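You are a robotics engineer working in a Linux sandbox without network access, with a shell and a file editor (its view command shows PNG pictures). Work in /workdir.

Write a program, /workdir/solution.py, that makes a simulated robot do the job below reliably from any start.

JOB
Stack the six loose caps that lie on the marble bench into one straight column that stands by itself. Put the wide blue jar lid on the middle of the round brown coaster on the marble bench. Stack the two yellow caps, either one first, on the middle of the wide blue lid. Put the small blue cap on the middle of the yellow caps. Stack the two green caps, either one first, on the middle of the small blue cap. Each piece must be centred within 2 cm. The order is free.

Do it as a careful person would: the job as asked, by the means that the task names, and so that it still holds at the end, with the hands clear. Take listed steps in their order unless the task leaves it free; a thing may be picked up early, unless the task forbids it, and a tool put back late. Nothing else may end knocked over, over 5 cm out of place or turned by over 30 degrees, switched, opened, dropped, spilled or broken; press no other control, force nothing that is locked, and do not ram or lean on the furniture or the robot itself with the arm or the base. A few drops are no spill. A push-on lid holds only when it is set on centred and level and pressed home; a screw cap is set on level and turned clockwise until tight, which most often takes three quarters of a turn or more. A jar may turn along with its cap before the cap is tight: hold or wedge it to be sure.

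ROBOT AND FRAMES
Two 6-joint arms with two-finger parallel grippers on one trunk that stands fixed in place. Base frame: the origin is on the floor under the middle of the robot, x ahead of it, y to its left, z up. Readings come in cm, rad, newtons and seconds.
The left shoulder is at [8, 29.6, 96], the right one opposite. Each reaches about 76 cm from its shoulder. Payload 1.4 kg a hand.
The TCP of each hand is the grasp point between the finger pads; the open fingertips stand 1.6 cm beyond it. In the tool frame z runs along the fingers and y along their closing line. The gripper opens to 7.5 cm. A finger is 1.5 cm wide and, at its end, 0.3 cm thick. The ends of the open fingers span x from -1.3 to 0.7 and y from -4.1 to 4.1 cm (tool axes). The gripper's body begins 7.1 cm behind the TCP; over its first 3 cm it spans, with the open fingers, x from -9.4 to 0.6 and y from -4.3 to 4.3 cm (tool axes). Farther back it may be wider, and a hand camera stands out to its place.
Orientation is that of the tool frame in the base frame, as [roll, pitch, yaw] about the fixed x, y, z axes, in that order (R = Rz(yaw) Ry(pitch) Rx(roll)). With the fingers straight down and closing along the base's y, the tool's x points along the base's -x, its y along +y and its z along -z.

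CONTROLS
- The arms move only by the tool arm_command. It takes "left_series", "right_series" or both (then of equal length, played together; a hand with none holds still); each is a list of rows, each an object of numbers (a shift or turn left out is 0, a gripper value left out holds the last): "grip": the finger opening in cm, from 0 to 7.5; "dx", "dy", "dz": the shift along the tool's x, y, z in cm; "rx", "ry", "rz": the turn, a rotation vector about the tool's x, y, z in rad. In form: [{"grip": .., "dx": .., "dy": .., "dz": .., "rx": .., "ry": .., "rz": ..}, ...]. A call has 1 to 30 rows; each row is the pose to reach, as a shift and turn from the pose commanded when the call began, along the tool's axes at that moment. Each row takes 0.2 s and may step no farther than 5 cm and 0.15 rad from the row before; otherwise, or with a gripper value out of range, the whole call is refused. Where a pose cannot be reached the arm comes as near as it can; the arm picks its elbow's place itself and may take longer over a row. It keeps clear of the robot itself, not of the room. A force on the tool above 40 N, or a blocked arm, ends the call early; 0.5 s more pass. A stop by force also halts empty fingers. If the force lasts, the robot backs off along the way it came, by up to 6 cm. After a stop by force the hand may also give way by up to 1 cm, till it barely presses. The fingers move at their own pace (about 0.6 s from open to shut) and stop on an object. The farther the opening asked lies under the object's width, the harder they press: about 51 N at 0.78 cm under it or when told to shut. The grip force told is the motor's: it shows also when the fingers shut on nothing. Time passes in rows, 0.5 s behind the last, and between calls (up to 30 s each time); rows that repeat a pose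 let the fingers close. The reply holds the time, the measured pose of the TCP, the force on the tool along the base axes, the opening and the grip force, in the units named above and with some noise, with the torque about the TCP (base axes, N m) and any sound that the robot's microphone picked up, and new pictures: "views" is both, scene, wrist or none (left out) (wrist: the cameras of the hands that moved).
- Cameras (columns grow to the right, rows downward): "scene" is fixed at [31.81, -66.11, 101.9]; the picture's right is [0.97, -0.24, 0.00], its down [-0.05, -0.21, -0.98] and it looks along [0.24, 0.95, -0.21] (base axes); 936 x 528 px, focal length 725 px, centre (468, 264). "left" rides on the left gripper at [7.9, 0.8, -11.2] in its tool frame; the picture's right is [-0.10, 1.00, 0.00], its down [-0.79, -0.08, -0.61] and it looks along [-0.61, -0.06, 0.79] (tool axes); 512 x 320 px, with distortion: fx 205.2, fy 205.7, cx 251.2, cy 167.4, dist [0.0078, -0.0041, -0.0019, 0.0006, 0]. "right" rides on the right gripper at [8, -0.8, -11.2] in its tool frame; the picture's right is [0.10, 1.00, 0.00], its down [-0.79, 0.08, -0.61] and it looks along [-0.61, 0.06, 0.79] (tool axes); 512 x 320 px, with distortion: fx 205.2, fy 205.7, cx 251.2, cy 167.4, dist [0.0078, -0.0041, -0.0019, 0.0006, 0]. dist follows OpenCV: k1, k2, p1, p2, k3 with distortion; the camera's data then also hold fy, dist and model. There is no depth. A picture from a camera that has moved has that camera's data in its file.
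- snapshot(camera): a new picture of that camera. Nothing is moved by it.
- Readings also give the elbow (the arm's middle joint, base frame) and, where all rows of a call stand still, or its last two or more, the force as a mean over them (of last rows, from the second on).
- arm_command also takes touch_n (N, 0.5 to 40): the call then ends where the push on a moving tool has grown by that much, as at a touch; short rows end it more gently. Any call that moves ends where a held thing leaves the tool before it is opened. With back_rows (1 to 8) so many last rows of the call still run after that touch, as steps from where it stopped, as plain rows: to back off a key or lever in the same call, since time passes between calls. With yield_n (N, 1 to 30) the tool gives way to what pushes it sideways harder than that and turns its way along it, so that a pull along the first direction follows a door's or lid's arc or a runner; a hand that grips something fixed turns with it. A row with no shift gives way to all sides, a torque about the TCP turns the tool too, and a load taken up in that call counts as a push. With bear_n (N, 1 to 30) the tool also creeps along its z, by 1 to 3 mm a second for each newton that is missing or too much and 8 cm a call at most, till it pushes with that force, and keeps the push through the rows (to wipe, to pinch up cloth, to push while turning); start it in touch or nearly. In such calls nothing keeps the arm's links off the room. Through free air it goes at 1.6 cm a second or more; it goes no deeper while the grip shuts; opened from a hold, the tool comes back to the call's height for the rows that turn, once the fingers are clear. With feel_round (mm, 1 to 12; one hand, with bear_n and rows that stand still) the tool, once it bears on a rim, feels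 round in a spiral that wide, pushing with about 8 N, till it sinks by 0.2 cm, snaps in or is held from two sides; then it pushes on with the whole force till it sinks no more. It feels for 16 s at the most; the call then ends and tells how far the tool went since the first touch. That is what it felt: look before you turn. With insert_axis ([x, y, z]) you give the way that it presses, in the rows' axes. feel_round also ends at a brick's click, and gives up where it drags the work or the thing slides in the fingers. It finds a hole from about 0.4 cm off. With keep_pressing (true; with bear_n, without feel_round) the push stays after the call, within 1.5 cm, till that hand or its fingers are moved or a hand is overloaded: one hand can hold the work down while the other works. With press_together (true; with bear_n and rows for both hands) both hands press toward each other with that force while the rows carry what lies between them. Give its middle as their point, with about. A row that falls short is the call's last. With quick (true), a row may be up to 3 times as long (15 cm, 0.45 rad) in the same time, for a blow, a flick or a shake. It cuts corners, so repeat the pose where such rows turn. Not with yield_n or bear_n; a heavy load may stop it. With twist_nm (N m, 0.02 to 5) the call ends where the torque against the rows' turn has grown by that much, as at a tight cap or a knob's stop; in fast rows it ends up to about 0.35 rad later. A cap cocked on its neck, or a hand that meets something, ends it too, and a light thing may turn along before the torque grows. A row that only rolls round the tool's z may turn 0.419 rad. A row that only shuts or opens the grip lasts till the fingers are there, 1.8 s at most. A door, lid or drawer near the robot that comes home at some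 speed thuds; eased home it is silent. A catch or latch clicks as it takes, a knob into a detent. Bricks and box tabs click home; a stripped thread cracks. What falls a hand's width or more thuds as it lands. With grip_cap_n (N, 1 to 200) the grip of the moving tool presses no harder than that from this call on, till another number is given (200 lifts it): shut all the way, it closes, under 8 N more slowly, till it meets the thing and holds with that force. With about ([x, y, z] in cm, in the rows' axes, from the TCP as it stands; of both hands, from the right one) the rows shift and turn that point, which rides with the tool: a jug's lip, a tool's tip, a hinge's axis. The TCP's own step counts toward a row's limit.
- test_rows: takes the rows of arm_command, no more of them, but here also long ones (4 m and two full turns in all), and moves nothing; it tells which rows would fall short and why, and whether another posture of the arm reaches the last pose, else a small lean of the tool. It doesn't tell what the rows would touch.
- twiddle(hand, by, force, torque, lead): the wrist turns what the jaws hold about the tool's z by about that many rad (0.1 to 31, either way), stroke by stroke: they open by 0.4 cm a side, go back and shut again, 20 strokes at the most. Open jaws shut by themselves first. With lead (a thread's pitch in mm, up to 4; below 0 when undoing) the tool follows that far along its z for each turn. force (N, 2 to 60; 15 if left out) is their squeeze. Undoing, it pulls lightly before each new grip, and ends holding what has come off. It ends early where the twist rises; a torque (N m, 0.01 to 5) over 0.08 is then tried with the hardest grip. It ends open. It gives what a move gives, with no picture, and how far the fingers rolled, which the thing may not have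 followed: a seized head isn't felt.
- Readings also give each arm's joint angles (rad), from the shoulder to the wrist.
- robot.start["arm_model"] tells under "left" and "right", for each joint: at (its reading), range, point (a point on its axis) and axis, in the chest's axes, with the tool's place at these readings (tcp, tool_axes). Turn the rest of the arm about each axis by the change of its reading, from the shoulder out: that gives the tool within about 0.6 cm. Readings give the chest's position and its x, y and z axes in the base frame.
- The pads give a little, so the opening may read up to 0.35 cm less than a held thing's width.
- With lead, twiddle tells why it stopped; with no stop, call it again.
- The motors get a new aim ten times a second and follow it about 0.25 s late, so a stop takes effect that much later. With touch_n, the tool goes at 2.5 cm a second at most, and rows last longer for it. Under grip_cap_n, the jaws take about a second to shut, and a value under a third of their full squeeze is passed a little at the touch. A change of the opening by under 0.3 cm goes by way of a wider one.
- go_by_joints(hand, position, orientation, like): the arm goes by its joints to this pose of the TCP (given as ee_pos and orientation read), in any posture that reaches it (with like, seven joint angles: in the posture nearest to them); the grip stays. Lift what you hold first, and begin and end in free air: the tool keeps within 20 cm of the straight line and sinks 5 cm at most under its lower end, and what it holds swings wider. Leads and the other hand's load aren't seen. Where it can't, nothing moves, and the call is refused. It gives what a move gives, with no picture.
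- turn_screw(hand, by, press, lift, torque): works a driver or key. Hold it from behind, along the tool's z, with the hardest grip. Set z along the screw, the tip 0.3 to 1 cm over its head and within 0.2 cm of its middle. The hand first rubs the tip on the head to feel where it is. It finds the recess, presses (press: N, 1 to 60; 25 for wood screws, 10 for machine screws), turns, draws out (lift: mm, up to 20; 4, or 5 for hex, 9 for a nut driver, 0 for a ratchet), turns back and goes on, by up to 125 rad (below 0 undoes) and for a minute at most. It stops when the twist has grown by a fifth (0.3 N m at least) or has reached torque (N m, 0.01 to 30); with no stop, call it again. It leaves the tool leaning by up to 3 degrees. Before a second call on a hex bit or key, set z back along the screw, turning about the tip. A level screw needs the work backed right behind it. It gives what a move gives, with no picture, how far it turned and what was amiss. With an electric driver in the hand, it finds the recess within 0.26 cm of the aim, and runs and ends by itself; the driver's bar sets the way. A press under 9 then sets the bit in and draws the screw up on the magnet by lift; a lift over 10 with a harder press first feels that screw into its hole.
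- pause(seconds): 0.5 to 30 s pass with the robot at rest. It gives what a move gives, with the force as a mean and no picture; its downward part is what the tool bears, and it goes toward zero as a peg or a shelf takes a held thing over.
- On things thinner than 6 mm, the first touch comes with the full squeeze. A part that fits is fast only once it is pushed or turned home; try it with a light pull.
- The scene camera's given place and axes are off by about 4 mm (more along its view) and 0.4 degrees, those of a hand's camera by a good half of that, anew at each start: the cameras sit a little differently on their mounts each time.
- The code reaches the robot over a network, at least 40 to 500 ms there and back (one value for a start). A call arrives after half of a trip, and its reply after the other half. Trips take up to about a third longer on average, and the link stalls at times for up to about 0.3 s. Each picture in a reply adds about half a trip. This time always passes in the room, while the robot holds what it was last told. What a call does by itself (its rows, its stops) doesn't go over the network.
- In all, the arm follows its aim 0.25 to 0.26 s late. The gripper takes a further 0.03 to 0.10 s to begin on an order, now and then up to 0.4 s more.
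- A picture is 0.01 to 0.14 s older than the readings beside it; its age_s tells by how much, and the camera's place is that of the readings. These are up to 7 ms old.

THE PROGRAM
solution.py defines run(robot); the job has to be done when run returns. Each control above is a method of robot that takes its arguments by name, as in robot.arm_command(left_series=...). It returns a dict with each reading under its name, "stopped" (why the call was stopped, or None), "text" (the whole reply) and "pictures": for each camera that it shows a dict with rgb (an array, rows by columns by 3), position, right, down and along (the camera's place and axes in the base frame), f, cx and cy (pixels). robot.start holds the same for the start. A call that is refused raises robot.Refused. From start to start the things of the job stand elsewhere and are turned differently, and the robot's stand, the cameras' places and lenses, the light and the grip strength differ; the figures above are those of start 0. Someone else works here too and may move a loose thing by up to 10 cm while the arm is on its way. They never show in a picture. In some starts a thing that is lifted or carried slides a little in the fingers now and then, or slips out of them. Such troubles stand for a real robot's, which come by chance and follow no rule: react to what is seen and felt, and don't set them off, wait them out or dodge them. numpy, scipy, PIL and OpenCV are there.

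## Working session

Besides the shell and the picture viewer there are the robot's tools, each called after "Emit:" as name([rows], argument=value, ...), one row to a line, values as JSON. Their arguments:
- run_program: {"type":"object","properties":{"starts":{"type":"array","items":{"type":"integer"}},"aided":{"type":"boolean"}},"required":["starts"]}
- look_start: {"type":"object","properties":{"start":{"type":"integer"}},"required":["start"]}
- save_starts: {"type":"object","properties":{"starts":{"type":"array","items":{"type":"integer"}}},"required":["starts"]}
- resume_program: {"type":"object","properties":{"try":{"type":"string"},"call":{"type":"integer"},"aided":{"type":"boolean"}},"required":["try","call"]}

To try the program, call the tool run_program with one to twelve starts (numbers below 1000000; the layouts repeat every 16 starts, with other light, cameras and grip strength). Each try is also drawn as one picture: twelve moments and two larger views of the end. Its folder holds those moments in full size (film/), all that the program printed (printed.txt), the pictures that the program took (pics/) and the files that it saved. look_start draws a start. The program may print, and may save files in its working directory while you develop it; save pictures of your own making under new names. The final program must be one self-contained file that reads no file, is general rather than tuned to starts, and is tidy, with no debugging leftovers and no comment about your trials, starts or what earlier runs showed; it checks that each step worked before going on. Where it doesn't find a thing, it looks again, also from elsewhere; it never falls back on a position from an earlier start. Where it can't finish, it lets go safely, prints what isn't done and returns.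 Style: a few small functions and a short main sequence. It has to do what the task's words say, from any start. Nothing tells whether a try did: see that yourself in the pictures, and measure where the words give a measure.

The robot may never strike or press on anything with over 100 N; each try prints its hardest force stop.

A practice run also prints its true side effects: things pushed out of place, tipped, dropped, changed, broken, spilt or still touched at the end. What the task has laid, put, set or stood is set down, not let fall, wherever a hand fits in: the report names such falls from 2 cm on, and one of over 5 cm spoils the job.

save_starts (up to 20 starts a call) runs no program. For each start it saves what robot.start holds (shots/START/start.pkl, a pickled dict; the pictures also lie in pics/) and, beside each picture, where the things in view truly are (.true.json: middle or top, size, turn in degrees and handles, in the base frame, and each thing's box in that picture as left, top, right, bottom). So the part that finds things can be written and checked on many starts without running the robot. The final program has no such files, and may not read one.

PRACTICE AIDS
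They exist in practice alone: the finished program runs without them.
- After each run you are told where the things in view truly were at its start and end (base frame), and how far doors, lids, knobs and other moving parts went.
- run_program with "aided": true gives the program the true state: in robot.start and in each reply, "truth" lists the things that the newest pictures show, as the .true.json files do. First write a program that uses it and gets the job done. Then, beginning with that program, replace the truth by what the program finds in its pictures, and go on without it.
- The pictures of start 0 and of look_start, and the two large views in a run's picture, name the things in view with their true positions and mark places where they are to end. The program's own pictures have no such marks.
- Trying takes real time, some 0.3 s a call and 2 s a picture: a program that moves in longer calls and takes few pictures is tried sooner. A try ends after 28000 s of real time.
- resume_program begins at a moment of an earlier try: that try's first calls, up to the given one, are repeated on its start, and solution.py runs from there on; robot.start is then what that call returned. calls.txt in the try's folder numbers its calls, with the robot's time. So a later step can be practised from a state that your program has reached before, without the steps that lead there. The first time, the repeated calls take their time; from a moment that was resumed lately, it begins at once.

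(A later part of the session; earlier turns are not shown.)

Emit:
run_program(starts=[52,1079,1068,1070,1034,1057,2000,2006,2013,2003])

```text
start 52: the program ran to its end; ended at 205 s after 212 calls; force stops 0; side effects: none; picture: runs/021_start52/film.png
truly, at the start (base frame, cm): lid middle [48.0, 15.0, 73.3], turned -90.0 degrees; coaster middle [68.1, 3.7, 72.3], turned -90.0 degrees; lid middle [60.0, 15.0, 72.6], turned -90.0 degrees; lid middle [45.0, 4.0, 72.6], turned -90.0 degrees; lid middle [60.0, -15.0, 72.6], turned -90.0 degrees; lid middle [45.0, -7.0, 72.5], turned -90.0 degrees; lid middle [50.0, -15.0, 72.5], turned -90.0 degrees
truly, at the end (base frame, cm): lid middle [67.9, 3.7, 73.9], turned -93.0 degrees; coaster middle [68.1, 3.7, 72.3], turned -90.0 degrees; lid middle [67.9, 3.7, 75.8], turned -98.0 degrees; lid middle [68.0, 3.9, 77.1], turned -79.0 degrees; lid middle [68.1, 3.9, 78.4], turned -75.0 degrees; lid middle [68.0, 4.1, 79.6], turned -69.0 degrees; lid middle [67.9, 3.9, 80.7], turned -67.0 degrees
truly, parts that move: top chest drawer slides from 0 (shut) to 343 (open) mm: 0 at the start, 0 to 0 on the way, 0 at the end; middle chest drawer slides from 0 (shut) to 343 (open) mm: 0 at the start, 0 to 0 on the way, 0 at the end; left low cupboard door turns from 0 (shut) to 108 (open) degrees: 0 at the start, 0 to 0 on the way, 0 at the end
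The six caps stand in one column on the coaster.

start 1079: the program ran to its end; ended at 233 s after 243 calls; force stops 0; side effects: none; picture: runs/021_start1079/film.png
truly, at the start (base frame, cm): lid middle [48.0, 10.0, 73.3], turned -90.0 degrees; coaster middle [68.9, -5.7, 72.3], turned -114.0 degrees; lid middle [60.0, 10.0, 72.6], turned -90.0 degrees; lid middle [45.0, -1.0, 72.6], turned -90.0 degrees; lid middle [60.0, -20.0, 72.6], turned -90.0 degrees; lid middle [45.0, -12.0, 72.5], turned -90.0 degrees; lid middle [50.0, -20.0, 72.5], turned -90.0 degrees
truly, at the end (base frame, cm): lid middle [69.1, -5.7, 73.9], turned -113.0 degrees; coaster middle [68.9, -5.7, 72.3], turned -114.0 degrees; lid middle [69.1, -5.7, 75.8], turned -118.0 degrees; lid middle [69.3, -5.8, 77.1], turned -105.0 degrees; lid middle [69.3, -5.8, 78.4], turned -79.0 degrees; lid middle [69.4, -5.8, 80.7], turned -93.0 degrees; lid middle [69.3, -5.7, 79.6], turned -81.0 degrees
truly, parts that move: top chest drawer slides from 0 (shut) to 343 (open) mm: 0 at the start, 0 to 0 on the way, 0 at the end
the yellow cap is not where it was; looking again
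The six caps stand in one column on the coaster.

start 1068: the program ran to its end; ended at 220 s after 213 calls; force stops 0; side effects: none; picture: runs/021_start1068/film.png
truly, at the start (base frame, cm): lid middle [48.0, 20.0, 73.3], turned -90.0 degrees; coaster middle [70.4, 4.7, 72.3], turned -34.0 degrees; lid middle [60.0, 20.0, 72.6], turned -90.0 degrees; lid middle [45.0, 9.0, 72.6], turned -90.0 degrees; lid middle [60.0, -10.0, 72.6], turned -90.0 degrees; lid middle [45.0, -2.0, 72.5], turned -90.0 degrees; lid middle [50.0, -10.0, 72.5], turned -90.0 degrees
truly, at the end (base frame, cm): lid middle [70.4, 4.6, 73.9], turned -98.0 degrees; coaster middle [70.4, 4.7, 72.3], turned -34.0 degrees; lid middle [70.4, 4.6, 75.8], turned -101.0 degrees; lid middle [70.5, 4.5, 77.1], turned -82.0 degrees; lid middle [70.5, 4.5, 78.4], turned -75.0 degrees; lid middle [70.6, 4.5, 80.7], turned -71.0 degrees; lid middle [70.6, 4.5, 79.6], turned -71.0 degrees
truly, parts that move: top chest drawer slides from 0 (shut) to 343 (open) mm: 0 at the start, 0 to 0 on the way, 0 at the end; middle chest drawer slides from 0 (shut) to 343 (open) mm: 0 at the start, 0 to 0 on the way, 0 at the end; left low cupboard door turns from 0 (shut) to 108 (open) degrees: 0 at the start, 0 to 0 on the way, 0 at the end
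The six caps stand in one column on the coaster.

start 1070: the program ran to its end; ended at 277 s after 240 calls; force stops 0; side effects: none; picture: runs/021_start1070/film.png
truly, at the start (base frame, cm): lid middle [53.0, 10.0, 73.3], turned -90.0 degrees; coaster middle [72.2, -8.4, 72.3], turned 18.0 degrees; lid middle [65.0, 10.0, 72.6], turned -90.0 degrees; lid middle [50.0, -1.0, 72.6], turned -90.0 degrees; lid middle [65.0, -20.0, 72.6], turned -90.0 degrees; lid middle [50.0, -12.0, 72.5], turned -90.0 degrees; lid middle [55.0, -20.0, 72.5], turned -90.0 degrees
truly, at the end (base frame, cm): lid middle [72.3, -8.3, 73.9], turned -112.0 degrees; coaster middle [72.2, -8.4, 72.3], turned 18.0 degrees; lid middle [72.3, -8.4, 75.8], turned -121.0 degrees; lid middle [72.2, -8.5, 77.1], turned -105.0 degrees; lid middle [72.3, -8.4, 78.4], turned -82.0 degrees; lid middle [72.4, -8.4, 80.7], turned -94.0 degrees; lid middle [72.3, -8.3, 79.6], turned -83.0 degrees
truly, parts that move: top chest drawer slides from 0 (shut) to 343 (open) mm: 0 at the start, 0 to 0 on the way, 0 at the end
The six caps stand in one column on the coaster.

start 1034: the program ran to its end; ended at 296 s after 223 calls; force stops 0; side effects: none; picture: runs/021_start1034/film.png
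truly, at the start (base frame, cm): lid middle [48.0, 10.0, 73.3], turned -90.0 degrees; coaster middle [60.9, -5.4, 72.3], turned 80.0 degrees; lid middle [60.0, 10.0, 72.6], turned -90.0 degrees; lid middle [45.0, -1.0, 72.6], turned -90.0 degrees; lid middle [60.0, -20.0, 72.6], turned -90.0 degrees; lid middle [45.0, -12.0, 72.5], turned -90.0 degrees; lid middle [50.0, -20.0, 72.5], turned -90.0 degrees
truly, at the end (base frame, cm): lid middle [61.0, -5.4, 73.9], turned -110.0 degrees; coaster middle [60.9, -5.4, 72.3], turned 80.0 degrees; lid middle [61.0, -5.5, 75.8], turned -103.0 degrees; lid middle [61.1, -5.4, 77.1], turned -102.0 degrees; lid middle [60.9, -5.4, 78.4], turned -76.0 degrees; lid middle [61.2, -5.4, 79.6], turned -91.0 degrees; lid middle [61.2, -5.4, 80.7], turned -79.0 degrees
truly, parts that move: top chest drawer slides from 0 (shut) to 343 (open) mm: 0 at the start, 0 to 0 on the way, 0 at the end
the yellow cap is not where it was; looking again
The six caps stand in one column on the coaster.

start 1057: the program ran to its end; ended at 238 s after 243 calls; force stops 0; side effects: none; picture: runs/021_start1057/film.png
truly, at the start (base frame, cm): lid middle [53.0, 20.0, 73.3], turned -90.0 degrees; coaster middle [69.7, 7.5, 72.3], turned 129.0 degrees; lid middle [65.0, 20.0, 72.6], turned -90.0 degrees; lid middle [50.0, 9.0, 72.6], turned -90.0 degrees; lid middle [65.0, -10.0, 72.6], turned -90.0 degrees; lid middle [50.0, -2.0, 72.5], turned -90.0 degrees; lid middle [55.0, -10.0, 72.5], turned -90.0 degrees
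truly, at the end (base frame, cm): lid middle [69.6, 7.5, 73.9], turned -98.0 degrees; coaster middle [69.7, 7.5, 72.3], turned 129.0 degrees; lid middle [69.6, 7.3, 75.8], turned -100.0 degrees; lid middle [69.7, 7.3, 77.1], turned -84.0 degrees; lid middle [69.6, 7.3, 78.4], turned -72.0 degrees; lid middle [69.7, 7.3, 79.6], turned -74.0 degrees; lid middle [69.8, 7.3, 80.7], turned -70.0 degrees
truly, parts that move: top chest drawer slides from 0 (shut) to 343 (open) mm: 0 at the start, 0 to 0 on the way, 0 at the end; middle chest drawer slides from 0 (shut) to 343 (open) mm: 0 at the start, 0 to 0 on the way, 0 at the end; left low cupboard door turns from 0 (shut) to 108 (open) degrees: 0 at the start, 0 to 0 on the way, 0 at the end
The six caps stand in one column on the coaster.

start 2000: the program ran to its end; ended at 237 s after 251 calls; force stops 0; side effects: none; picture: runs/021_start2000/film.png
truly, at the start (base frame, cm): lid middle [53.0, 20.0, 73.3], turned -90.0 degrees; coaster middle [73.2, 6.7, 72.3], turned 91.0 degrees; lid middle [65.0, 20.0, 72.6], turned -90.0 degrees; lid middle [50.0, 9.0, 72.6], turned -90.0 degrees; lid middle [65.0, -10.0, 72.6], turned -90.0 degrees; lid middle [50.0, -2.0, 72.5], turned -90.0 degrees; lid middle [55.0, -10.0, 72.5], turned -90.0 degrees
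truly, at the end (base frame, cm): lid middle [72.9, 6.9, 73.9], turned -97.0 degrees; coaster middle [73.2, 6.7, 72.3], turned 91.0 degrees; lid middle [72.8, 6.9, 75.8], turned -100.0 degrees; lid middle [72.9, 7.1, 77.1], turned -83.0 degrees; lid middle [72.8, 7.0, 78.4], turned -70.0 degrees; lid middle [72.8, 7.1, 80.7], turned -73.0 degrees; lid middle [72.9, 7.1, 79.6], turned -72.0 degrees
truly, parts that move: top chest drawer slides from 0 (shut) to 343 (open) mm: 0 at the start, 0 to 0 on the way, 0 at the end; middle chest drawer slides from 0 (shut) to 343 (open) mm: 0 at the start, 0 to 0 on the way, 0 at the end; left low cupboard door turns from 0 (shut) to 108 (open) degrees: 0 at the start, 0 to 0 on the way, 0 at the end
The six caps stand in one column on the coaster.

start 2006: the program ran to its end; ended at 232 s after 238 calls; force stops 0; side effects: none; picture: runs/021_start2006/film.png
truly, at the start (base frame, cm): lid middle [48.0, 15.0, 73.3], turned -90.0 degrees; coaster middle [69.1, -3.6, 72.3], turned -166.0 degrees; lid middle [60.0, 15.0, 72.6], turned -90.0 degrees; lid middle [45.0, 4.0, 72.6], turned -90.0 degrees; lid middle [60.0, -15.0, 72.6], turned -90.0 degrees; lid middle [45.0, -7.0, 72.5], turned -90.0 degrees; lid middle [50.0, -15.0, 72.5], turned -90.0 degrees
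truly, at the end (base frame, cm): lid middle [69.1, -3.7, 73.9], turned -114.0 degrees; coaster middle [69.1, -3.6, 72.3], turned -166.0 degrees; lid middle [69.1, -3.7, 75.8], turned -124.0 degrees; lid middle [69.2, -3.7, 77.1], turned -108.0 degrees; lid middle [69.1, -3.5, 78.4], turned -82.0 degrees; lid middle [69.2, -3.7, 80.7], turned -98.0 degrees; lid middle [69.1, -3.7, 79.6], turned -86.0 degrees
truly, parts that move: top chest drawer slides from 0 (shut) to 343 (open) mm: 0 at the start, 0 to 0 on the way, 0 at the end
The six caps stand in one column on the coaster.

start 2013: the program ran to its end; ended at 254 s after 218 calls; force stops 0; side effects: none; picture: runs/021_start2013/film.png
truly, at the start (base frame, cm): lid middle [48.0, 20.0, 73.3], turned -90.0 degrees; coaster middle [60.6, 0.3, 72.3], turned -173.0 degrees; lid middle [60.0, 20.0, 72.6], turned -90.0 degrees; lid middle [45.0, 9.0, 72.6], turned -90.0 degrees; lid middle [60.0, -10.0, 72.6], turned -90.0 degrees; lid middle [45.0, -2.0, 72.5], turned -90.0 degrees; lid middle [50.0, -10.0, 72.5], turned -90.0 degrees
truly, at the end (base frame, cm): lid middle [60.6, 0.2, 73.9], turned -105.0 degrees; coaster middle [60.6, 0.3, 72.3], turned -173.0 degrees; lid middle [60.4, 0.4, 77.1], turned -109.0 degrees; lid middle [60.6, 0.2, 75.8], turned -90.0 degrees; lid middle [60.5, 0.4, 78.4], turned -81.0 degrees; lid middle [60.5, 0.3, 80.7], turned -79.0 degrees; lid middle [60.4, 0.5, 79.6], turned -76.0 degrees
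truly, parts that move: top chest drawer slides from 0 (shut) to 343 (open) mm: 0 at the start, 0 to 0 on the way, 0 at the end; middle chest drawer slides from 0 (shut) to 343 (open) mm: 0 at the start, 0 to 0 on the way, 0 at the end; left low cupboard door turns from 0 (shut) to 108 (open) degrees: 0 at the start, 0 to 0 on the way, 0 at the end
The six caps stand in one column on the coaster.

start 2003: the program ran to its end; ended at 266 s after 218 calls; force stops 0; side effects: none; picture: runs/021_start2003/film.png
truly, at the start (base frame, cm): lid middle [48.0, 15.0, 73.3], turned -90.0 degrees; coaster middle [60.4, -2.9, 72.3], turned -153.0 degrees; lid middle [60.0, 15.0, 72.6], turned -90.0 degrees; lid middle [45.0, 4.0, 72.6], turned -90.0 degrees; lid middle [60.0, -15.0, 72.6], turned -90.0 degrees; lid middle [45.0, -7.0, 72.5], turned -90.0 degrees; lid middle [50.0, -15.0, 72.5], turned -90.0 degrees
truly, at the end (base frame, cm): lid middle [60.4, -3.1, 73.9], turned -110.0 degrees; coaster middle [60.4, -2.9, 72.3], turned -153.0 degrees; lid middle [60.3, -3.2, 77.1], turned -109.0 degrees; lid middle [60.4, -3.2, 75.8], turned -105.0 degrees; lid middle [60.3, -3.2, 78.4], turned -79.0 degrees; lid middle [60.3, -3.3, 79.6], turned -95.0 degrees; lid middle [60.3, -3.3, 80.7], turned -80.0 degrees
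truly, parts that move: top chest drawer slides from 0 (shut) to 343 (open) mm: 0 at the start, 0 to 0 on the way, 0 at the end
The six caps stand in one column on the coaster.
```

```bash
cd /workdir && wc -l main.py && sed -n 1,330p main.py
```

```text
985 main.py
"""Stack the six caps into one column on the coaster.

Every piece is a cylinder whose silhouette is fitted in the pictures. One Kalman filter holds the
pieces' places together with the errors of the cameras and arms, so that each look from close by
corrects the hand against the piece it works on. Lengths are in cm, angles in rad.
"""
from collections import namedtuple
from functools import partial

import cv2
import numpy as np
from scipy.spatial.transform import Rotation

# bare: the height left free under the fingertips; leeway: how far off centre the next piece may stand on it
Kind = namedtuple("Kind", "name colour radius height bevel bare leeway")
COASTER = Kind("coaster", "cork", 5.0, 0.6, 0.05, 0.0, 1.4)
LID = Kind("wide blue lid", "blue", 3.18, 2.6, 0.14, 1.2, 1.0)
YELLOW = Kind("yellow cap", "yellow", 1.52, 1.3, 0.21, 0.33, 0.45)
BLUE = Kind("small blue cap", "blue", 1.53, 1.3, 0.24, 0.33, 0.7)
GREEN = Kind("green cap", "green", 1.32, 1.1, 0.26, 0.26, 0.55)
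COLUMN = [COASTER, LID, YELLOW, YELLOW, BLUE, GREEN, GREEN]
BENCH = 72.0
UP = np.array([0.0, 0.0, 1.0])
DOWNWARD = np.diag([-1.0, 1.0, -1.0])  # tool axes with the fingers straight down

OPEN = 7.5
GRIP_FORCE = 20
HOVER = 3.6  # the height over a goal from which the hand closes in on it
FINE = 0.9  # the length of a row on that way
AIR = 0.25  # left under a piece as it is let go, so that the hand never drags the column
# least bend of the elbow, and slant of a piece as it is set down; a nearly straight arm moves erratically
EASY = ((0.85, 0), (0.8, 0.05), (0.75, 0.1))
STRAINED = ((0.7, 0.15), (0.5, 0.2))
PAD = np.array([0.2, 0.0, 1.25])  # the point between the fingertips that a piece's axis passes through
TIP = np.array([0.6, 0.0, 1.57])  # the lowest corner of a leaning fingertip
FINGER_EDGE = np.array([[-1.59, 0.02, 0.3], [-0.46, 0.02, 1.57], [0.6, 0.03, 1.57], [0.6, 0.3, 1.57], [0.7, 0.61, -0.6]])
JOINT_PLAY = np.array([0.003, 0.0145, 0.011, 0.0055, 0.003, 0.003])  # how far friction holds each joint behind its aim


class Mishap(Exception):
    """A step did not work out; the main loop looks again and starts the piece anew."""


# Geometry

def unit(v):
    return v / np.linalg.norm(v, axis=-1, keepdims=True)


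def ramp(x, low, high):
    return np.clip((x - low) / (high - low), 0, 1)


def turn(vector):
    return cv2.Rodrigues(np.array(vector, float))[0]


def frame(axes, position):
    pose = np.eye(4)
    pose[:3, :3], pose[:3, 3] = axes, position
    return pose


def shifted(pose, by):
    return frame(pose[:3, :3], pose[:3, 3] + by)


def apply(pose, points):
    return points @ pose[:3, :3].T + pose[:3, 3]


def local(pose, points):
    return (points - pose[:3, 3]) @ pose[:3, :3]


def gap(start, end):
    """Shift and rotation vector, in base axes, that lead from one pose to another."""
    return np.r_[end[:3, 3] - start[:3, 3], Rotation.from_matrix(end[:3, :3] @ start[:3, :3].T).as_rotvec()]


def between(start, end, share):
    way = share * gap(start, end)
    return frame(turn(way[3:]) @ start[:3, :3], start[:3, 3] + way[:3])


def leaning(heading, tilt):
    """Tool axes with the fingers closing level and leaning from straight down towards the heading."""
    return turn([0, 0, heading]) @ turn([0, -tilt, 0]) @ DOWNWARD


def apart(a, b):
    return float(np.hypot(*(a - b)[:2]))


def block(near, far, steps):
    """Points that fill the space between two rectangles, each given as (x0, x1, y0, y1, z)."""
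    return np.array([(x, y, z) for x0, x1, y0, y1, z in np.linspace(near, far, steps)
                     for x in np.linspace(x0, x1, 3) for y in np.linspace(y0, y1, 3)])


def fingers(width):
    y = width / 2
    blade = block((-0.5, 0.6, y, y + 0.3, 1.57), (-6.0, 0.9, y, y + 2.0, -6.0), 10)
    root = block((-3.6, 0.8, y, y + 1.2, -2.3), (-9.4, 0.9, y, y + 2.4, -6.8), 3)
    return [part * [1, side, 1] for part in (blade, root) for side in (1, -1)]


PALM = block((-9.4, 0.9, -4.5, 4.5, -6.0), (-9.4, 0.9, -4.5, 4.5, -10.0), 3)
WRIST = block((-7.5, -1.3, -3, 3, -10.0), (-8.0, -0.8, -3.5, 3.5, -26.0), 9)
CAMERA_BOOM = block((-1.5, 1.5, -1.2, 1.2, -12.0), (5.0, 8.0, -1.2, 1.2, -12.0), 3)
CAMERA_BODY = block((-1.2, 1.2, -1.2, 1.2, -0.2), (-1.2, 1.2, -1.2, 1.2, -2.6), 3)  # in the camera's axes


# Pictures

def camera_pose(picture):
    axes = np.transpose([picture[k] for k in ("right", "down", "along")])
    return frame(Rotation.from_matrix(axes).as_matrix(), picture["position"])


class View:
    """A picture with its camera, and for each colour a map of how well the pixels match it."""

    def __init__(self, picture):
        self.rgb = picture["rgb"].astype(np.float32)
        self.pose = camera_pose(picture)
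        self.focal = np.array([picture["f"], picture.get("fy", picture["f"])])
        self.middle = np.array([picture["cx"], picture["cy"]]) - 0.5
        self.dist = np.array(picture.get("dist", np.zeros(5)), float)
        self.hands = self.cover([])
        log = np.log(cv2.GaussianBlur(self.rgb, (0, 0), 0.8) + 6)
        red, blue, light = log[..., 0] - log[..., 1], log[..., 2] - log[..., 1], log.max(2)
        marble = (abs(red - 0.13) < 0.12) & (abs(blue + 0.42) < 0.2) & (light > 4.3)
        if marble.sum() < 100:
            raise Mishap("the bench is not in view")
        red, blue, light = (x - np.median(x[marble]) for x in (red, blue, light))
        self.match = {
            "yellow": ramp(-blue, 0.25, 0.55) * ramp(red, 0.36, 0.28) * ramp(red, -0.1, -0.03) * ramp(light, -1.3, -1.0),
            "green": ramp(-red - 0.3 * abs(blue), 0.1, 0.3) * ramp(blue, 0.5, 0.35),
            "blue": ramp(blue, 0.35, 0.55) * ramp(-red - light, -0.1, 0.1),
            "cork": ramp(red + 0.33 * blue, 0.02, 0.08) * ramp(red, 0.4, 0.3) * ramp(abs(blue + 0.1), 0.45, 0.35) * ramp(light, -1.2, -0.9),
            "dark": ramp(-light, 0.3, 0.9)}

    def project(self, points):
        points = local(self.pose, np.reshape(points, (-1, 3)))
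        x, y = (points[:, :2] / np.maximum(points[:, 2:], 0.5)).T
        k1, k2, p1, p2, _ = self.dist
        r2 = np.minimum(x * x + y * y, 4)
        grow = 1 + k1 * r2 + k2 * r2 * r2
        bent = np.c_[x * grow + 2 * p1 * x * y + p2 * (r2 + 2 * x * x), y * grow + p1 * (r2 + 2 * y * y) + 2 * p2 * x * y]
        return bent * self.focal + self.middle

    def ray(self, pixel):
        flat = cv2.undistortPoints(((pixel - self.middle) / self.focal).reshape(1, 1, 2), np.eye(3), self.dist)
        return unit(self.pose[:3, :3] @ np.r_[flat.ravel(), 1])

    def depth(self, point):
        return local(self.pose, point)[2]

    def cover(self, bodies, margin=0):
        """Mask of the pixels behind convex bodies, each given by its points."""
        mask = np.zeros(self.rgb.shape[:2], np.uint8)
        for points in bodies:
            if local(self.pose, points)[:, 2].min() > 1:
                cv2.fillConvexPoly(mask, cv2.convexHull(np.int32(16 * self.project(points))), 1, shift=4)
        return cv2.dilate(mask, cv2.getStructuringElement(cv2.MORPH_ELLIPSE, (2 * margin + 1,) * 2)).astype(np.float32)


def sample(image, pixels):
    pixels = np.atleast_3d(pixels.T).T.astype(np.float32) if pixels.ndim == 2 else pixels.astype(np.float32)
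    return cv2.remap(image, pixels[..., 0], pixels[..., 1], cv2.INTER_LINEAR, borderMode=cv2.BORDER_REPLICATE)


def cylinder(kind, up=UP):
    """Points on the rims of a piece, as offsets from its centre."""
    side = unit(np.cross(up, [1, 0, 0]))
    angle = np.linspace(0, 2 * np.pi, 72, endpoint=False)[:, None]
    ring = np.cos(angle) * side + np.sin(angle) * np.cross(up, side)
    r, h, b = kind.radius, kind.height / 2, kind.bevel
    return np.vstack([ring * x + up * z for x, z in ((r, -h), (r, h - b), (r - 0.3 * b, h - 0.3 * b), (r - b, h))])


def silhouette(body, view, centre):
    """Evenly spaced points on a convex body's outline in the picture, and its outward normals there."""
    pixels = view.project(centre + body)
    hull = cv2.convexHull(pixels.astype(np.float32), returnPoints=False)[:, 0]
    hull = np.r_[hull, hull[0]]
    along = np.r_[0, np.cumsum(np.linalg.norm(np.diff(pixels[hull], axis=0), axis=1))]
    points = centre + np.column_stack([np.interp(np.arange(64) * along[-1] / 64, along, c) for c in body[hull].T])
    pixels = view.project(points)
    tangent = unit(np.roll(pixels, -1, 0) - np.roll(pixels, 1, 0) + 1e-9)
    return points, np.c_[tangent[:, 1], -tangent[:, 0]]


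def fingertips(width, view, offset):
    """Points on the outlines of both fingertips, in tool axes, and the outward normals in the picture."""
    points, normals = [], []
    for side in (1, -1):
        corners = (FINGER_EDGE + [0, width / 2, 0]) * [1, side, 1] + offset
        for a, b, count in zip(corners, corners[1:], (6, 8, 5, 12)):
            dx, dy = unit(view.project(b) - view.project(a))[0]
            points += [a + share * (b - a) for share in np.linspace(0.15, 0.85, count)]
            normals += [(side * dy, -side * dx)] * count
    return np.array(points), np.array(normals)


def edges(view, colour, pixels, normals, reach):
    """Along each normal: how many pixels out the colour ends, and how clearly."""
    steps = np.arange(-reach - 3, reach + 3.01, 0.5)
    match = sample(view.match[colour], pixels[:, None] + steps[:, None] * normals[:, None])
    total = np.c_[np.zeros(len(match)), np.cumsum(match, 1)]
    drop = (total[:, 6:-7] - total[:, :-13] - total[:, 13:] + total[:, 7:-6]) / 6
    best = np.argmax(drop * (1 - 0.3 * (steps[6:-6] / reach) ** 2), 1)
    shift, across = steps[6:-6][best], np.arange(-2.5, 2.51, 0.5)
    for _ in range(2):
        rgb = sample(view.rgb, pixels[:, None] + (shift[:, None] + across)[..., None] * normals[:, None])
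        outer = rgb[:, -2:].mean(1, keepdims=True)
        contrast = rgb[:, :2].mean(1, keepdims=True) - outer
        inside = ((rgb - outer) * contrast).sum(2) / ((contrast ** 2).sum(2) + 1)
        shift = shift + np.clip(0.5 * np.clip(inside, 0, 1).sum(1) - 2.75, -1, 1)
    return shift, drop[np.arange(len(best)), best]


Fit = namedtuple("Fit", "centre information visible agreeing")


def fit(view, colour, outline, guess, spread, hidden):
    """Shift a model until its outline lies on the picture's edges."""
    centre, prior = np.array(guess, float), np.diag(np.ones(3) / np.square(spread))
    for reach in (6, 4, 3):
        points, normals = outline(view, centre)
        pixels = view.project(points)
        shift, clarity = edges(view, colour, pixels, normals, reach)
        visible = (sample(hidden, pixels)[0] < 0.5) & (pixels > 4).all(1) & (pixels < np.array(hidden.shape[::-1]) - 5).all(1)
        slope = np.column_stack([((view.project(points + 0.01 * axis) - pixels) * normals).sum(1) / 0.01 for axis in np.eye(3)])
        step = np.zeros(3)
        for scale in np.geomspace(reach, 1.0, 6):
            weight = visible * ramp(clarity, 0.15, 0.5) / (1 + ((shift - slope @ step) / scale) ** 2) ** 2
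            information = slope.T * weight @ slope
            step = np.linalg.solve(information + prior, slope.T * weight @ shift + prior @ (guess - centre))
        centre = centre + step
    return Fit(centre, information, visible.mean(), (weight > 0.15).sum() / max(visible.sum(), 1))


def snap(view, colour, body, centre, hidden, reach):
    """Move a body across the line of sight, by up to reach pixels, to where it best covers its colour."""
    pixels = view.project(centre + body)
    low = np.floor(pixels.min(0)).astype(int) - 5
    size = np.ceil(pixels.max(0)).astype(int) + 6 - low
    inside = cv2.fillConvexPoly(np.zeros(size[::-1], np.float32), cv2.convexHull(np.int32(16 * (pixels - low))), 1, shift=4)
    pattern = 2 * inside - cv2.dilate(inside, np.ones((9, 9)))
    score = (view.match[colour] - 0.4) * (1 - hidden)
    window = cv2.warpAffine(score, np.c_[np.eye(2), reach - low].astype(float), tuple((size + 2 * reach).tolist()))
    best = np.array(cv2.minMaxLoc(cv2.matchTemplate(window, pattern, cv2.TM_CCORR))[3]) - reach
    return centre + view.pose[:3, :2] @ (best / view.focal * view.depth(centre))


def find(view, kind, guess, spread, hidden, reach, up=UP):
    body = cylinder(kind, up)
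    return fit(view, kind.colour, partial(silhouette, body), snap(view, kind.colour, body, guess, hidden, reach), spread, hidden)


# Cameras and arms

class Eye:
    """A camera whose true pose is off its readings by a turn, a shift, and a shift that changes with its slant."""

    def __init__(self, name, state, slot):
        self.name, self.state, self.slot = name, state, slot
        self.mount = self.given_mount = self.reading = np.eye(4)

    def pose(self):
        spin, shift, lever = self.state[self.slot].reshape(3, 3)
        axes = self.reading[:3, :3]
        return frame(axes @ turn(spin), self.reading[:3, 3] + shift + (axes - DOWNWARD) @ lever)

    def view(self, reply):
        view = View(reply["pictures"][self.name])
        self.reading = view.pose @ np.linalg.inv(self.given_mount)
        view.pose = self.pose() @ self.mount
        return view


Load = namedtuple("Load", "thing centre up")  # a held piece, in tool axes


class Arm(Eye):
    """One arm: its kinematics, and straight moves that make up for the friction in its joints."""

    def __init__(self, name, state, slot, robot):
        super().__init__(name, state, slot)
        self.robot, model = robot, robot.start["arm_model"][name]
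        chest = frame(np.transpose(robot.start["chest axes"]), robot.start["chest position"])
        self.used = np.flatnonzero(np.linalg.norm(model["axis"], axis=1) > 0.5)
        self.axes = unit(np.array(model["axis"])[self.used] @ chest[:3, :3].T)
        self.pivots = apply(chest, np.array(model["point"])[self.used])
        self.zero, self.limits = np.array(model["at"])[self.used], np.array(model["range"])[self.used]
        self.tool = frame(Rotation.from_matrix(chest[:3, :3] @ np.transpose(model["tool_axes"])).as_matrix(), apply(chest, np.array(model["tcp"])))
        self.read(robot.start)
        self.aim, self.parked, self.held, self.last_seen_at = self.joints, False, None, self.reading
        self.mount = self.given_mount = np.linalg.inv(self.reading) @ camera_pose(robot.start["pictures"][name])

    def read(self, reply):
        self.joints = np.array(reply[f"{self.name}_joint angles"])[self.used]
        self.width = reply[f"{self.name}_grip_width"]
        self.reading = self.forward(self.joints)[0]

    @property
    def load(self):
        return self.held and Load(self.held, self.state[self.held.slot], self.held.axis)

    def bulk(self):
        """The convex parts of the hand other than the fingers, as points in tool axes."""
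        return [PALM, WRIST, CAMERA_BOOM, apply(self.mount, CAMERA_BODY)]

    def shape(self):
        """All convex parts of the hand as it is now, its load included."""
        load = [local(self.pose(), self.held.body())] if self.held else []
        return self.bulk() + fingers(self.width) + load

    def heading(self, point):
        return np.arctan2(*(point - self.pivots[0])[1::-1])

    def forward(self, joints):
        """The tool's pose as it would be read at these joint angles, and its Jacobian."""
        pose, lines = np.eye(4), []
        for axis, pivot, angle in zip(self.axes, self.pivots, joints - self.zero):
            lines.append((pose[:3, :3] @ axis, apply(pose, pivot)))
            rotation = turn(axis * angle)
            pose = pose @ frame(rotation, pivot - rotation @ pivot)
```

```bash
cd /workdir && sed -n 330,680p main.py
```

```text
            pose = pose @ frame(rotation, pivot - rotation @ pivot)
        pose = pose @ self.tool
        axes, pivots = np.transpose(lines, (1, 0, 2))
        return pose, np.vstack([np.cross(axes, pose[:3, 3] - pivots).T, axes.T])

    def inverse(self, reading, joints, least_elbow=0.28):
        """Joint angles near the given ones for this reading, with the elbow still bent, and whether they get there."""
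        low, high = self.limits[:, 0] + 0.03, self.limits[:, 1] - 0.03
        low[2] = least_elbow
        for _ in range(15):
            now, jacobian = self.forward(joints)
            error = gap(now, reading)
            if np.abs(error * [1, 1, 1, 30, 30, 30]).max() < 0.003:
                return joints, True
            step = np.linalg.lstsq(jacobian, error, rcond=None)[0]
            joints = np.clip(joints + step / max(1, np.abs(step).max() / 0.5), low, high)
        return joints, False

    def reading_for(self, pose):
        spin, shift, lever = self.state[self.slot].reshape(3, 3)
        axes = pose[:3, :3] @ turn(-spin)
        return frame(axes, pose[:3, 3] - shift - (axes - DOWNWARD) @ lever)

    def reaches(self, pose, least_elbow):
        return all(self.inverse(p, self.zero, least_elbow)[1] for p in (pose, self.reading_for(pose)))

    def call(self, control, **arguments):
        try:
            reply = getattr(self.robot, control)(**arguments)
        except self.robot.Refused as refusal:
            reply = {"stopped": refusal}
        else:
            self.read(reply)
        if reply["stopped"]:
            self.aim = self.joints
            raise Mishap(f"the {self.name} arm stopped: {reply['stopped']}")
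        if self.held and not self.holds():
            raise Mishap(f"the {self.held.kind.name} has slipped out of the fingers")

    def move(self, pose, stride=2.0):
        """Go straight to a true pose. Each joint is aimed beyond its path by its play, in the way it turns."""
        start, end, aimed = self.reading, self.reading_for(pose), self.forward(self.aim)[0]
        length, angle = np.linalg.norm(gap(start, end).reshape(2, 3), axis=1)
        count = int(min(max(length / stride, angle / 0.07) + 1, 30))
        joints, lead, rows = self.joints, self.aim - self.joints, []
        for share in np.arange(1, count + 1) / count:
            step = self.inverse(between(start, end, share), joints)[0] - joints
            joints, lead = joints + step, np.clip(lead + 10 * step, -JOINT_PLAY, JOINT_PLAY)
            row = gap(aimed, self.forward(joints + lead)[0]).reshape(2, 3) @ aimed[:3, :3]
            rows.append(dict(zip(("dx", "dy", "dz", "rx", "ry", "rz"), row.ravel().tolist())))
        self.aim, self.parked = joints + lead, False
        self.call("arm_command", **{f"{self.name}_series": rows})

    def miss(self, pose):
        return gap(self.pose(), pose)[:3]

    def grip(self, width):
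        self.call("arm_command", **{f"{self.name}_series": [{"grip": float(width)}] * 2}, grip_cap_n=GRIP_FORCE)

    def holds(self):
        return self.held is not None and self.width > 1.2 * self.held.kind.radius

    def fix_aim(self):
        """Command the present pose outright, in free air, so that the aim is known again."""
        like = np.zeros(7)
        like[self.used] = self.aim = self.joints
        orientation = Rotation.from_matrix(self.reading[:3, :3]).as_euler("xyz")
        self.call("go_by_joints", hand=self.name, position=self.reading[:3, 3].tolist(), orientation=orientation.tolist(), like=like.tolist())


# What is where

class Thing:
    """A piece or the coaster. The state holds its place in the base frame, or in tool axes while an arm has it."""

    def __init__(self, kind, state, slot):
        self.kind, self.state, self.slot = kind, state, slot
        self.holder, self.axis = None, UP
        self.mapped = False  # it has a place on the map
        self.present = False  # and was there when that place was last in sight
        self.seen = None  # in the last picture: found, not found, or (None) hidden
        self.missed_by = set()  # cameras that have reported it gone; glare must not raise the same alarm twice

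    @property
    def centre(self):
        return apply(self.holder.pose(), self.state[self.slot]) if self.holder else self.state[self.slot]

    @property
    def up(self):
        return self.holder.pose()[:3, :3] @ self.axis if self.holder else UP

    @property
    def top(self):
        return self.centre[2] + self.kind.height / 2

    def body(self):
        return self.centre + cylinder(self.kind, self.up)

    def lies_on(self, other, within):
        return abs(self.top - self.kind.height - other.top) < 0.55 and apart(self.centre, other.centre) < within


class World:
    """The map of the things and the errors of the three cameras, kept in one Kalman filter."""

    def __init__(self, robot):
        self.robot, self.state = robot, np.zeros(27 + 3 * len(COLUMN))
        self.scene = Eye("scene", self.state, np.arange(9))
        self.arms = [Arm(name, self.state, np.arange(9) + start, robot) for name, start in (("left", 9), ("right", 18))]
        self.things = [Thing(kind, self.state, np.arange(3) + 27 + 3 * i) for i, kind in enumerate(COLUMN)]
        self.cov = np.diag(np.repeat([0.007, 0.5, 0] + [0.05, 0.6, 1.5] * 2 + [1] * len(COLUMN), 3) ** 2)
        self.ground = []  # places where things lay at first, and so on the bench

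    def standing(self):
        return [thing for thing in self.things if thing.present]

    def missing(self):
        return [thing for thing in self.things if not thing.present and not thing.holder]

    def column(self):
        """The coaster and the pieces that stand centred on it in the right order."""
        column = [thing for thing in self.things[:1] if thing.present]
        for level, kind in enumerate(COLUMN[1:], 1):
            for piece in self.standing():
                if len(column) == level and piece.kind is kind:
                    bears = any(other.lies_on(piece, kind.radius) for other in self.standing())
                    if piece.lies_on(column[-1], column[-1].kind.leeway + 0.3 * bears):
                        column.append(piece)
        return column

    def pin(self, slots, values, doubts):
        """Set parts of the state anew, forgetting what was known of them."""
        self.state[slots] = values
        self.cov[slots, :] = self.cov[:, slots] = 0
        self.cov[slots, slots] = np.square(doubts)

    def loosen(self, slots, doubts):
        self.cov[slots, slots] += np.square(doubts)

    def linear(self, measure, thing, *eyes):
        """A measure of the state, and how it changes with the thing's place and the eyes' errors."""
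        value, slope = measure(), np.zeros((3, len(self.state)))
        for slot in np.concatenate([part.slot for part in (thing, *eyes) if part]):
            self.state[slot] += 1e-4
            slope[:, slot] = (measure() - value) / 1e-4
            self.state[slot] -= 1e-4
        return value, slope

    def restate(self, thing, arm, place):
        """Keep place() for the thing from now on, with the doubts that follow from the former ones."""
        change = np.eye(len(self.state))
        self.state[thing.slot], change[thing.slot] = self.linear(place, thing, arm)
        self.cov = change @ self.cov @ change.T

    def grasped(self, arm, thing):
        self.restate(thing, arm, lambda: local(arm.pose(), thing.centre))
        self.loosen(thing.slot, 0.1)
        self.pin(thing.slot[1], 0, 0.03)
        arm.held, thing.holder, thing.present, thing.axis = thing, arm, False, unit(arm.pose()[2, :3] * [1, 0, 1])

    def released(self, arm, height=None):
        """The held piece now stands with its centre at this height, or is lost if none is given."""
        thing = arm.held
        self.restate(thing, arm, lambda: thing.centre)
        arm.held = thing.holder = None
        thing.mapped = thing.present = height is not None
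        thing.missed_by = set()
        if thing.present:
            self.loosen(thing.slot[:2], 0.15)
            self.pin(thing.slot[2], height, 0.03)

    def expect(self, eye, thing):
        """The thing's centre in the camera's axes, and how that changes with the state."""
        return self.linear(lambda: local(eye.pose() @ eye.mount, thing.centre), thing, eye, thing.holder)

    def update(self, eye, view, thing, found, nudged=False):
        """Take a fit into the filter, the less the more it surprises, unless it contradicts it."""
        measured, axes = local(view.pose, found.centre), view.pose[:3, :3]
        noise = np.linalg.inv(axes.T @ found.information @ axes + 1e-3 * np.eye(3)) + 0.05 ** 2 * np.eye(3)
        noise += np.outer(measured, measured) * (0.0006 * measured[2] * (1 + 1.5 / thing.kind.radius)) ** 2
        expected, slope = self.expect(eye, thing)
        cov = self.cov.copy()
        if nudged:  # a held thing may have slid down, another may have been pushed across the line of sight
            sight = unit(found.centre - view.pose[:3, 3])[:2]
            ways = np.outer(thing.axis, thing.axis) if thing.holder else np.pad(np.eye(2) - np.outer(sight, sight), (0, 1))
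            cov[np.ix_(thing.slot, thing.slot)] += 0.25 * ways
            cov[eye.slot[3:6], eye.slot[3:6]] += 0.01
        total, surprise = slope @ cov @ slope.T + noise, measured - expected
        size = surprise @ np.linalg.solve(total, surprise)
        if size > (8 if nudged else 20):
            return False
        total *= max(1, size / 6)
        gain = cov @ slope.T @ np.linalg.inv(total)
        self.state += gain @ surprise
        self.cov = cov - gain @ total @ gain.T
        view.pose = eye.pose() @ eye.mount
        return True

    def hidden(self, view, thing, centre):
        """Mask of what the hands and the other things cover or could be mistaken for."""
        distance = np.linalg.norm(local(view.pose, centre))
        others = [t.body() for t in self.standing() if t is not thing
                  and (t.kind.colour == thing.kind.colour or np.linalg.norm(local(view.pose, t.centre)) < distance)]
        if thing.holder:
            pose = thing.holder.pose()
            parts = [apply(pose, part) for part in thing.holder.shape()[:-1]]
            nearest = [part[np.linalg.norm(part - centre, axis=1).argmin()] for part in parts]
            return view.cover(others + [part for part, point in zip(parts, nearest) if view.depth(point) < view.depth(centre) - 0.7], 1)
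        return np.maximum(view.cover(others, 2), view.hands)

    def track(self, eye, view, thing):
        """Look for a thing where the map has it: True if there, False if not, None if it can't be seen from here."""
        expected, slope = self.expect(eye, thing)
        if expected[2] < thing.kind.radius + 3 or (abs(expected[:2] / expected[2]) * view.focal > view.middle).any():
            return None
        doubt = np.sqrt(np.diag(slope @ self.cov @ slope.T)[:2].max()) * view.focal[0] / expected[2]
        hidden = self.hidden(view, thing, thing.centre)
        for nudged in (False, True):
            reach = int(min(3 * doubt + 0.5 * view.focal[0] / expected[2] if nudged else max(3 * doubt - 3, 0), 40))
            found = find(view, thing.kind, thing.centre, 1 + expected[2] / 40, hidden, reach, thing.up)
            if found.visible < 0.3 and not nudged:
                return None
            if found.visible > 0.3 and found.agreeing > (0.8 if nudged else 0.5) and self.update(eye, view, thing, found, nudged):
                thing.present = not thing.holder
                return True
        area, around = view.cover([thing.body()]) > hidden, view.cover([thing.body()], reach) > 0
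        filled = view.match[thing.kind.colour][area].mean() if area.sum() > 40 else 0.3
        if filled < 0.1 and view.hands[around].mean() < 0.05 and eye.name not in thing.missed_by:
            thing.present = False
            thing.missed_by.add(eye.name)
        return None if filled > 0.7 and found.visible * found.agreeing < 0.45 else False

    def resting_places(self, view, thing, pixel):
        """Where a thing seen at this pixel could lie, on the bench or on another thing; each with the doubt in its height."""
        kind, origin, ray = thing.kind, view.pose[:3, 3], view.ray(pixel)
        others = [t for t in self.standing() if t is not thing and kind is not COASTER]
        covered = [t for t in self.missing() if t is not thing and t.mapped and t.top > BENCH + 3 and kind is not COASTER]
        for base in [None] + others + covered if ray[2] < -0.15 else []:
            centre = origin + ray * ((base.top if base else BENCH) + kind.height / 2 - origin[2]) / ray[2]
            borne = apart(centre, base.centre) < base.kind.radius if base else 25 < centre[0] < 90 and abs(centre[1]) < 50
            gaps = [apart(centre, t.centre) - t.kind.radius for t in others if abs(t.centre[2] - centre[2]) < (t.kind.height + kind.height) / 2 - 0.3]
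            if borne and min(gaps, default=0) > -0.4:
                yield centre, 0.4 if min(gaps, default=np.inf) < kind.radius - 0.3 else 0.03

    def search(self, eye, view, thing):
        """Look for a thing all over the bench, among the patches of its colour that nothing else accounts for."""
        kind, hits = thing.kind, []
        taken = [t.body() for t in self.things if t.holder or t.present and t.kind.colour == kind.colour and t is not thing]
        patches = (cv2.GaussianBlur(view.match[kind.colour], (0, 0), 1) > 0.5) & (view.cover(taken, 3) == 0)
        _, _, stats, middles = cv2.connectedComponentsWithStats(patches.astype(np.uint8))
        for area, pixel in zip(stats[1:, 4], middles[1:]):
            for guess, _ in self.resting_places(view, thing, pixel) if area > 20 else []:
                whole = view.cover([guess + cylinder(kind)]).sum()
                if 0.25 * whole < area < 2.3 * whole:
                    found = find(view, kind, guess, 3, self.hidden(view, thing, guess), int(0.5 * np.sqrt(whole)))
                    for centre, vertical in self.resting_places(view, thing, view.project(found.centre)[0]):
                        misfit = abs(view.depth(found.centre) / view.depth(centre) - 1)
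                        least = 0.7 if thing.present and apart(centre, thing.centre) > 3 else 0.36
                        if found.agreeing > 0.6 and found.agreeing * found.visible > least and misfit < 0.1:
                            hits.append((found.agreeing * np.sqrt(found.visible) - 4 * misfit, centre, vertical, found))
        if hits:
            _, centre, vertical, found = max(hits, key=lambda hit: hit[0])
            self.pin(thing.slot, centre, [4, 4, vertical])
            thing.mapped = thing.present = True
            self.update(eye, view, thing, found)
        return bool(hits)

    def drift(self):
        """Allow for what may have changed since the last picture: the arms' errors, and the places of the things."""
        for arm in self.arms:
            way = gap(arm.last_seen_at, arm.reading)
            far = np.linalg.norm(way[:3]) + 25 * np.linalg.norm(way[3:])
            if far > 0.05:
                self.loosen(arm.slot, np.repeat([0.001 + 0.00015 * far, 0.04 + 0.004 * far, 0], 3))
            if arm.held:
                self.loosen(arm.held.slot[::2], 0.015 + 0.002 * far)
            arm.last_seen_at = arm.reading
        for thing in self.things:
            thing.seen = None
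            self.loosen(thing.slot[:2], 0.02)

    def take_in(self, eye, reply):
        view = eye.view(reply)
        self.drift()
        view.hands = np.maximum(*(view.cover([apply(arm.pose(), part) for part in arm.shape()], 2 if arm is eye else 4) for arm in self.arms))
        for thing in sorted(self.things, key=lambda t: (bool(t.holder), t.kind is not LID, -t.kind.radius)):
            thing.seen = thing.mapped and self.track(eye, view, thing)
        for thing in sorted(self.things, key=lambda t: (-t.kind.radius, t.present)):
            if not thing.holder and (thing.seen is False or not thing.present):
                thing.seen = self.search(eye, view, thing)
        for thing in self.missing():
            thing.present = thing.mapped and any(t.seen and t.lies_on(thing, 1) for t in self.standing())

    def look(self, *eyes):
        """Take a picture with each of these cameras; gives the things that one of them found."""
        seen = set()
        for eye in eyes:
            self.take_in(eye, self.robot.snapshot(camera=eye.name))
            seen |= {thing for thing in self.standing() if thing.seen}
        return seen


# Planning

def opening(kind):
    return min(OPEN, 2 * kind.radius + 2.4)


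def above(pose, height):
    """The pose this much higher on the slanting line of approach, along which all joints keep turning one way."""
    return shifted(pose, height * (UP - 0.6 * unit(pose[:3, 2] * [1, 1, 0])))


def grasp_pose(kind, centre, axes):
    """The tool's pose that takes a piece at this place by its sides, with the fingertips clear of what it lies on."""
    return frame(axes, centre - np.r_[(axes @ PAD)[:2], (axes @ TIP)[2] + kind.height / 2 - kind.bare])


def release_pose(load, place, axes):
    """The tool's pose that brings the held piece to this place without pressing, and the fingertips clear of what is under it."""
    kind = load.thing.kind
    bare = (axes @ (TIP - load.centre))[2] + kind.height / 2
    lift = max(AIR + 0.6 * kind.radius * np.hypot(*(axes @ load.up)[:2]), AIR + 0.25 - bare)
    return frame(axes, place + lift * UP - axes @ load.centre)


def clearance(poses, parts, things):
    """Least distance from the hand's parts to the bench or the things, each taken as solid down to the bench."""
    points = np.vstack([apply(pose, part) for pose in poses for part in parts])
    gaps = [np.maximum(points[:, 2] - t.top, np.hypot(*(points - t.centre)[:, :2].T) - t.kind.radius).min() for t in things]
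    return min(gaps + [points[:, 2].min() - BENCH])


def stance(world, arm, thing, pose_with, place, tilt, least_elbow):
    """Tool axes with this tilt in which the arm can hold the thing at this place without touching another, or None."""
    others = [t for t in world.standing() if t is not thing]
    for swing in np.radians([0, 12, -12, 25, -25, 40, -40, 55, -55, 75, -75]):
        pose = pose_with(place, leaning(arm.heading(place) + swing, tilt))
        path = [above(pose, height) for height in (0, 1, 2, HOVER)]
        if clearance(path, arm.bulk(), others) > 0.8 and clearance(path, fingers(opening(thing.kind)), others) > 0.15:
            if arm.reaches(pose, least_elbow):
                return pose[:3, :3]
            if swing == 0:
                break
    return None


def setting_stance(world, arm, load, place, slant, least_elbow):
    level = np.arctan2(-load.up[0], -load.up[2])
    return stance(world, arm, load.thing, partial(release_pose, load), place, level + slant, least_elbow)
```

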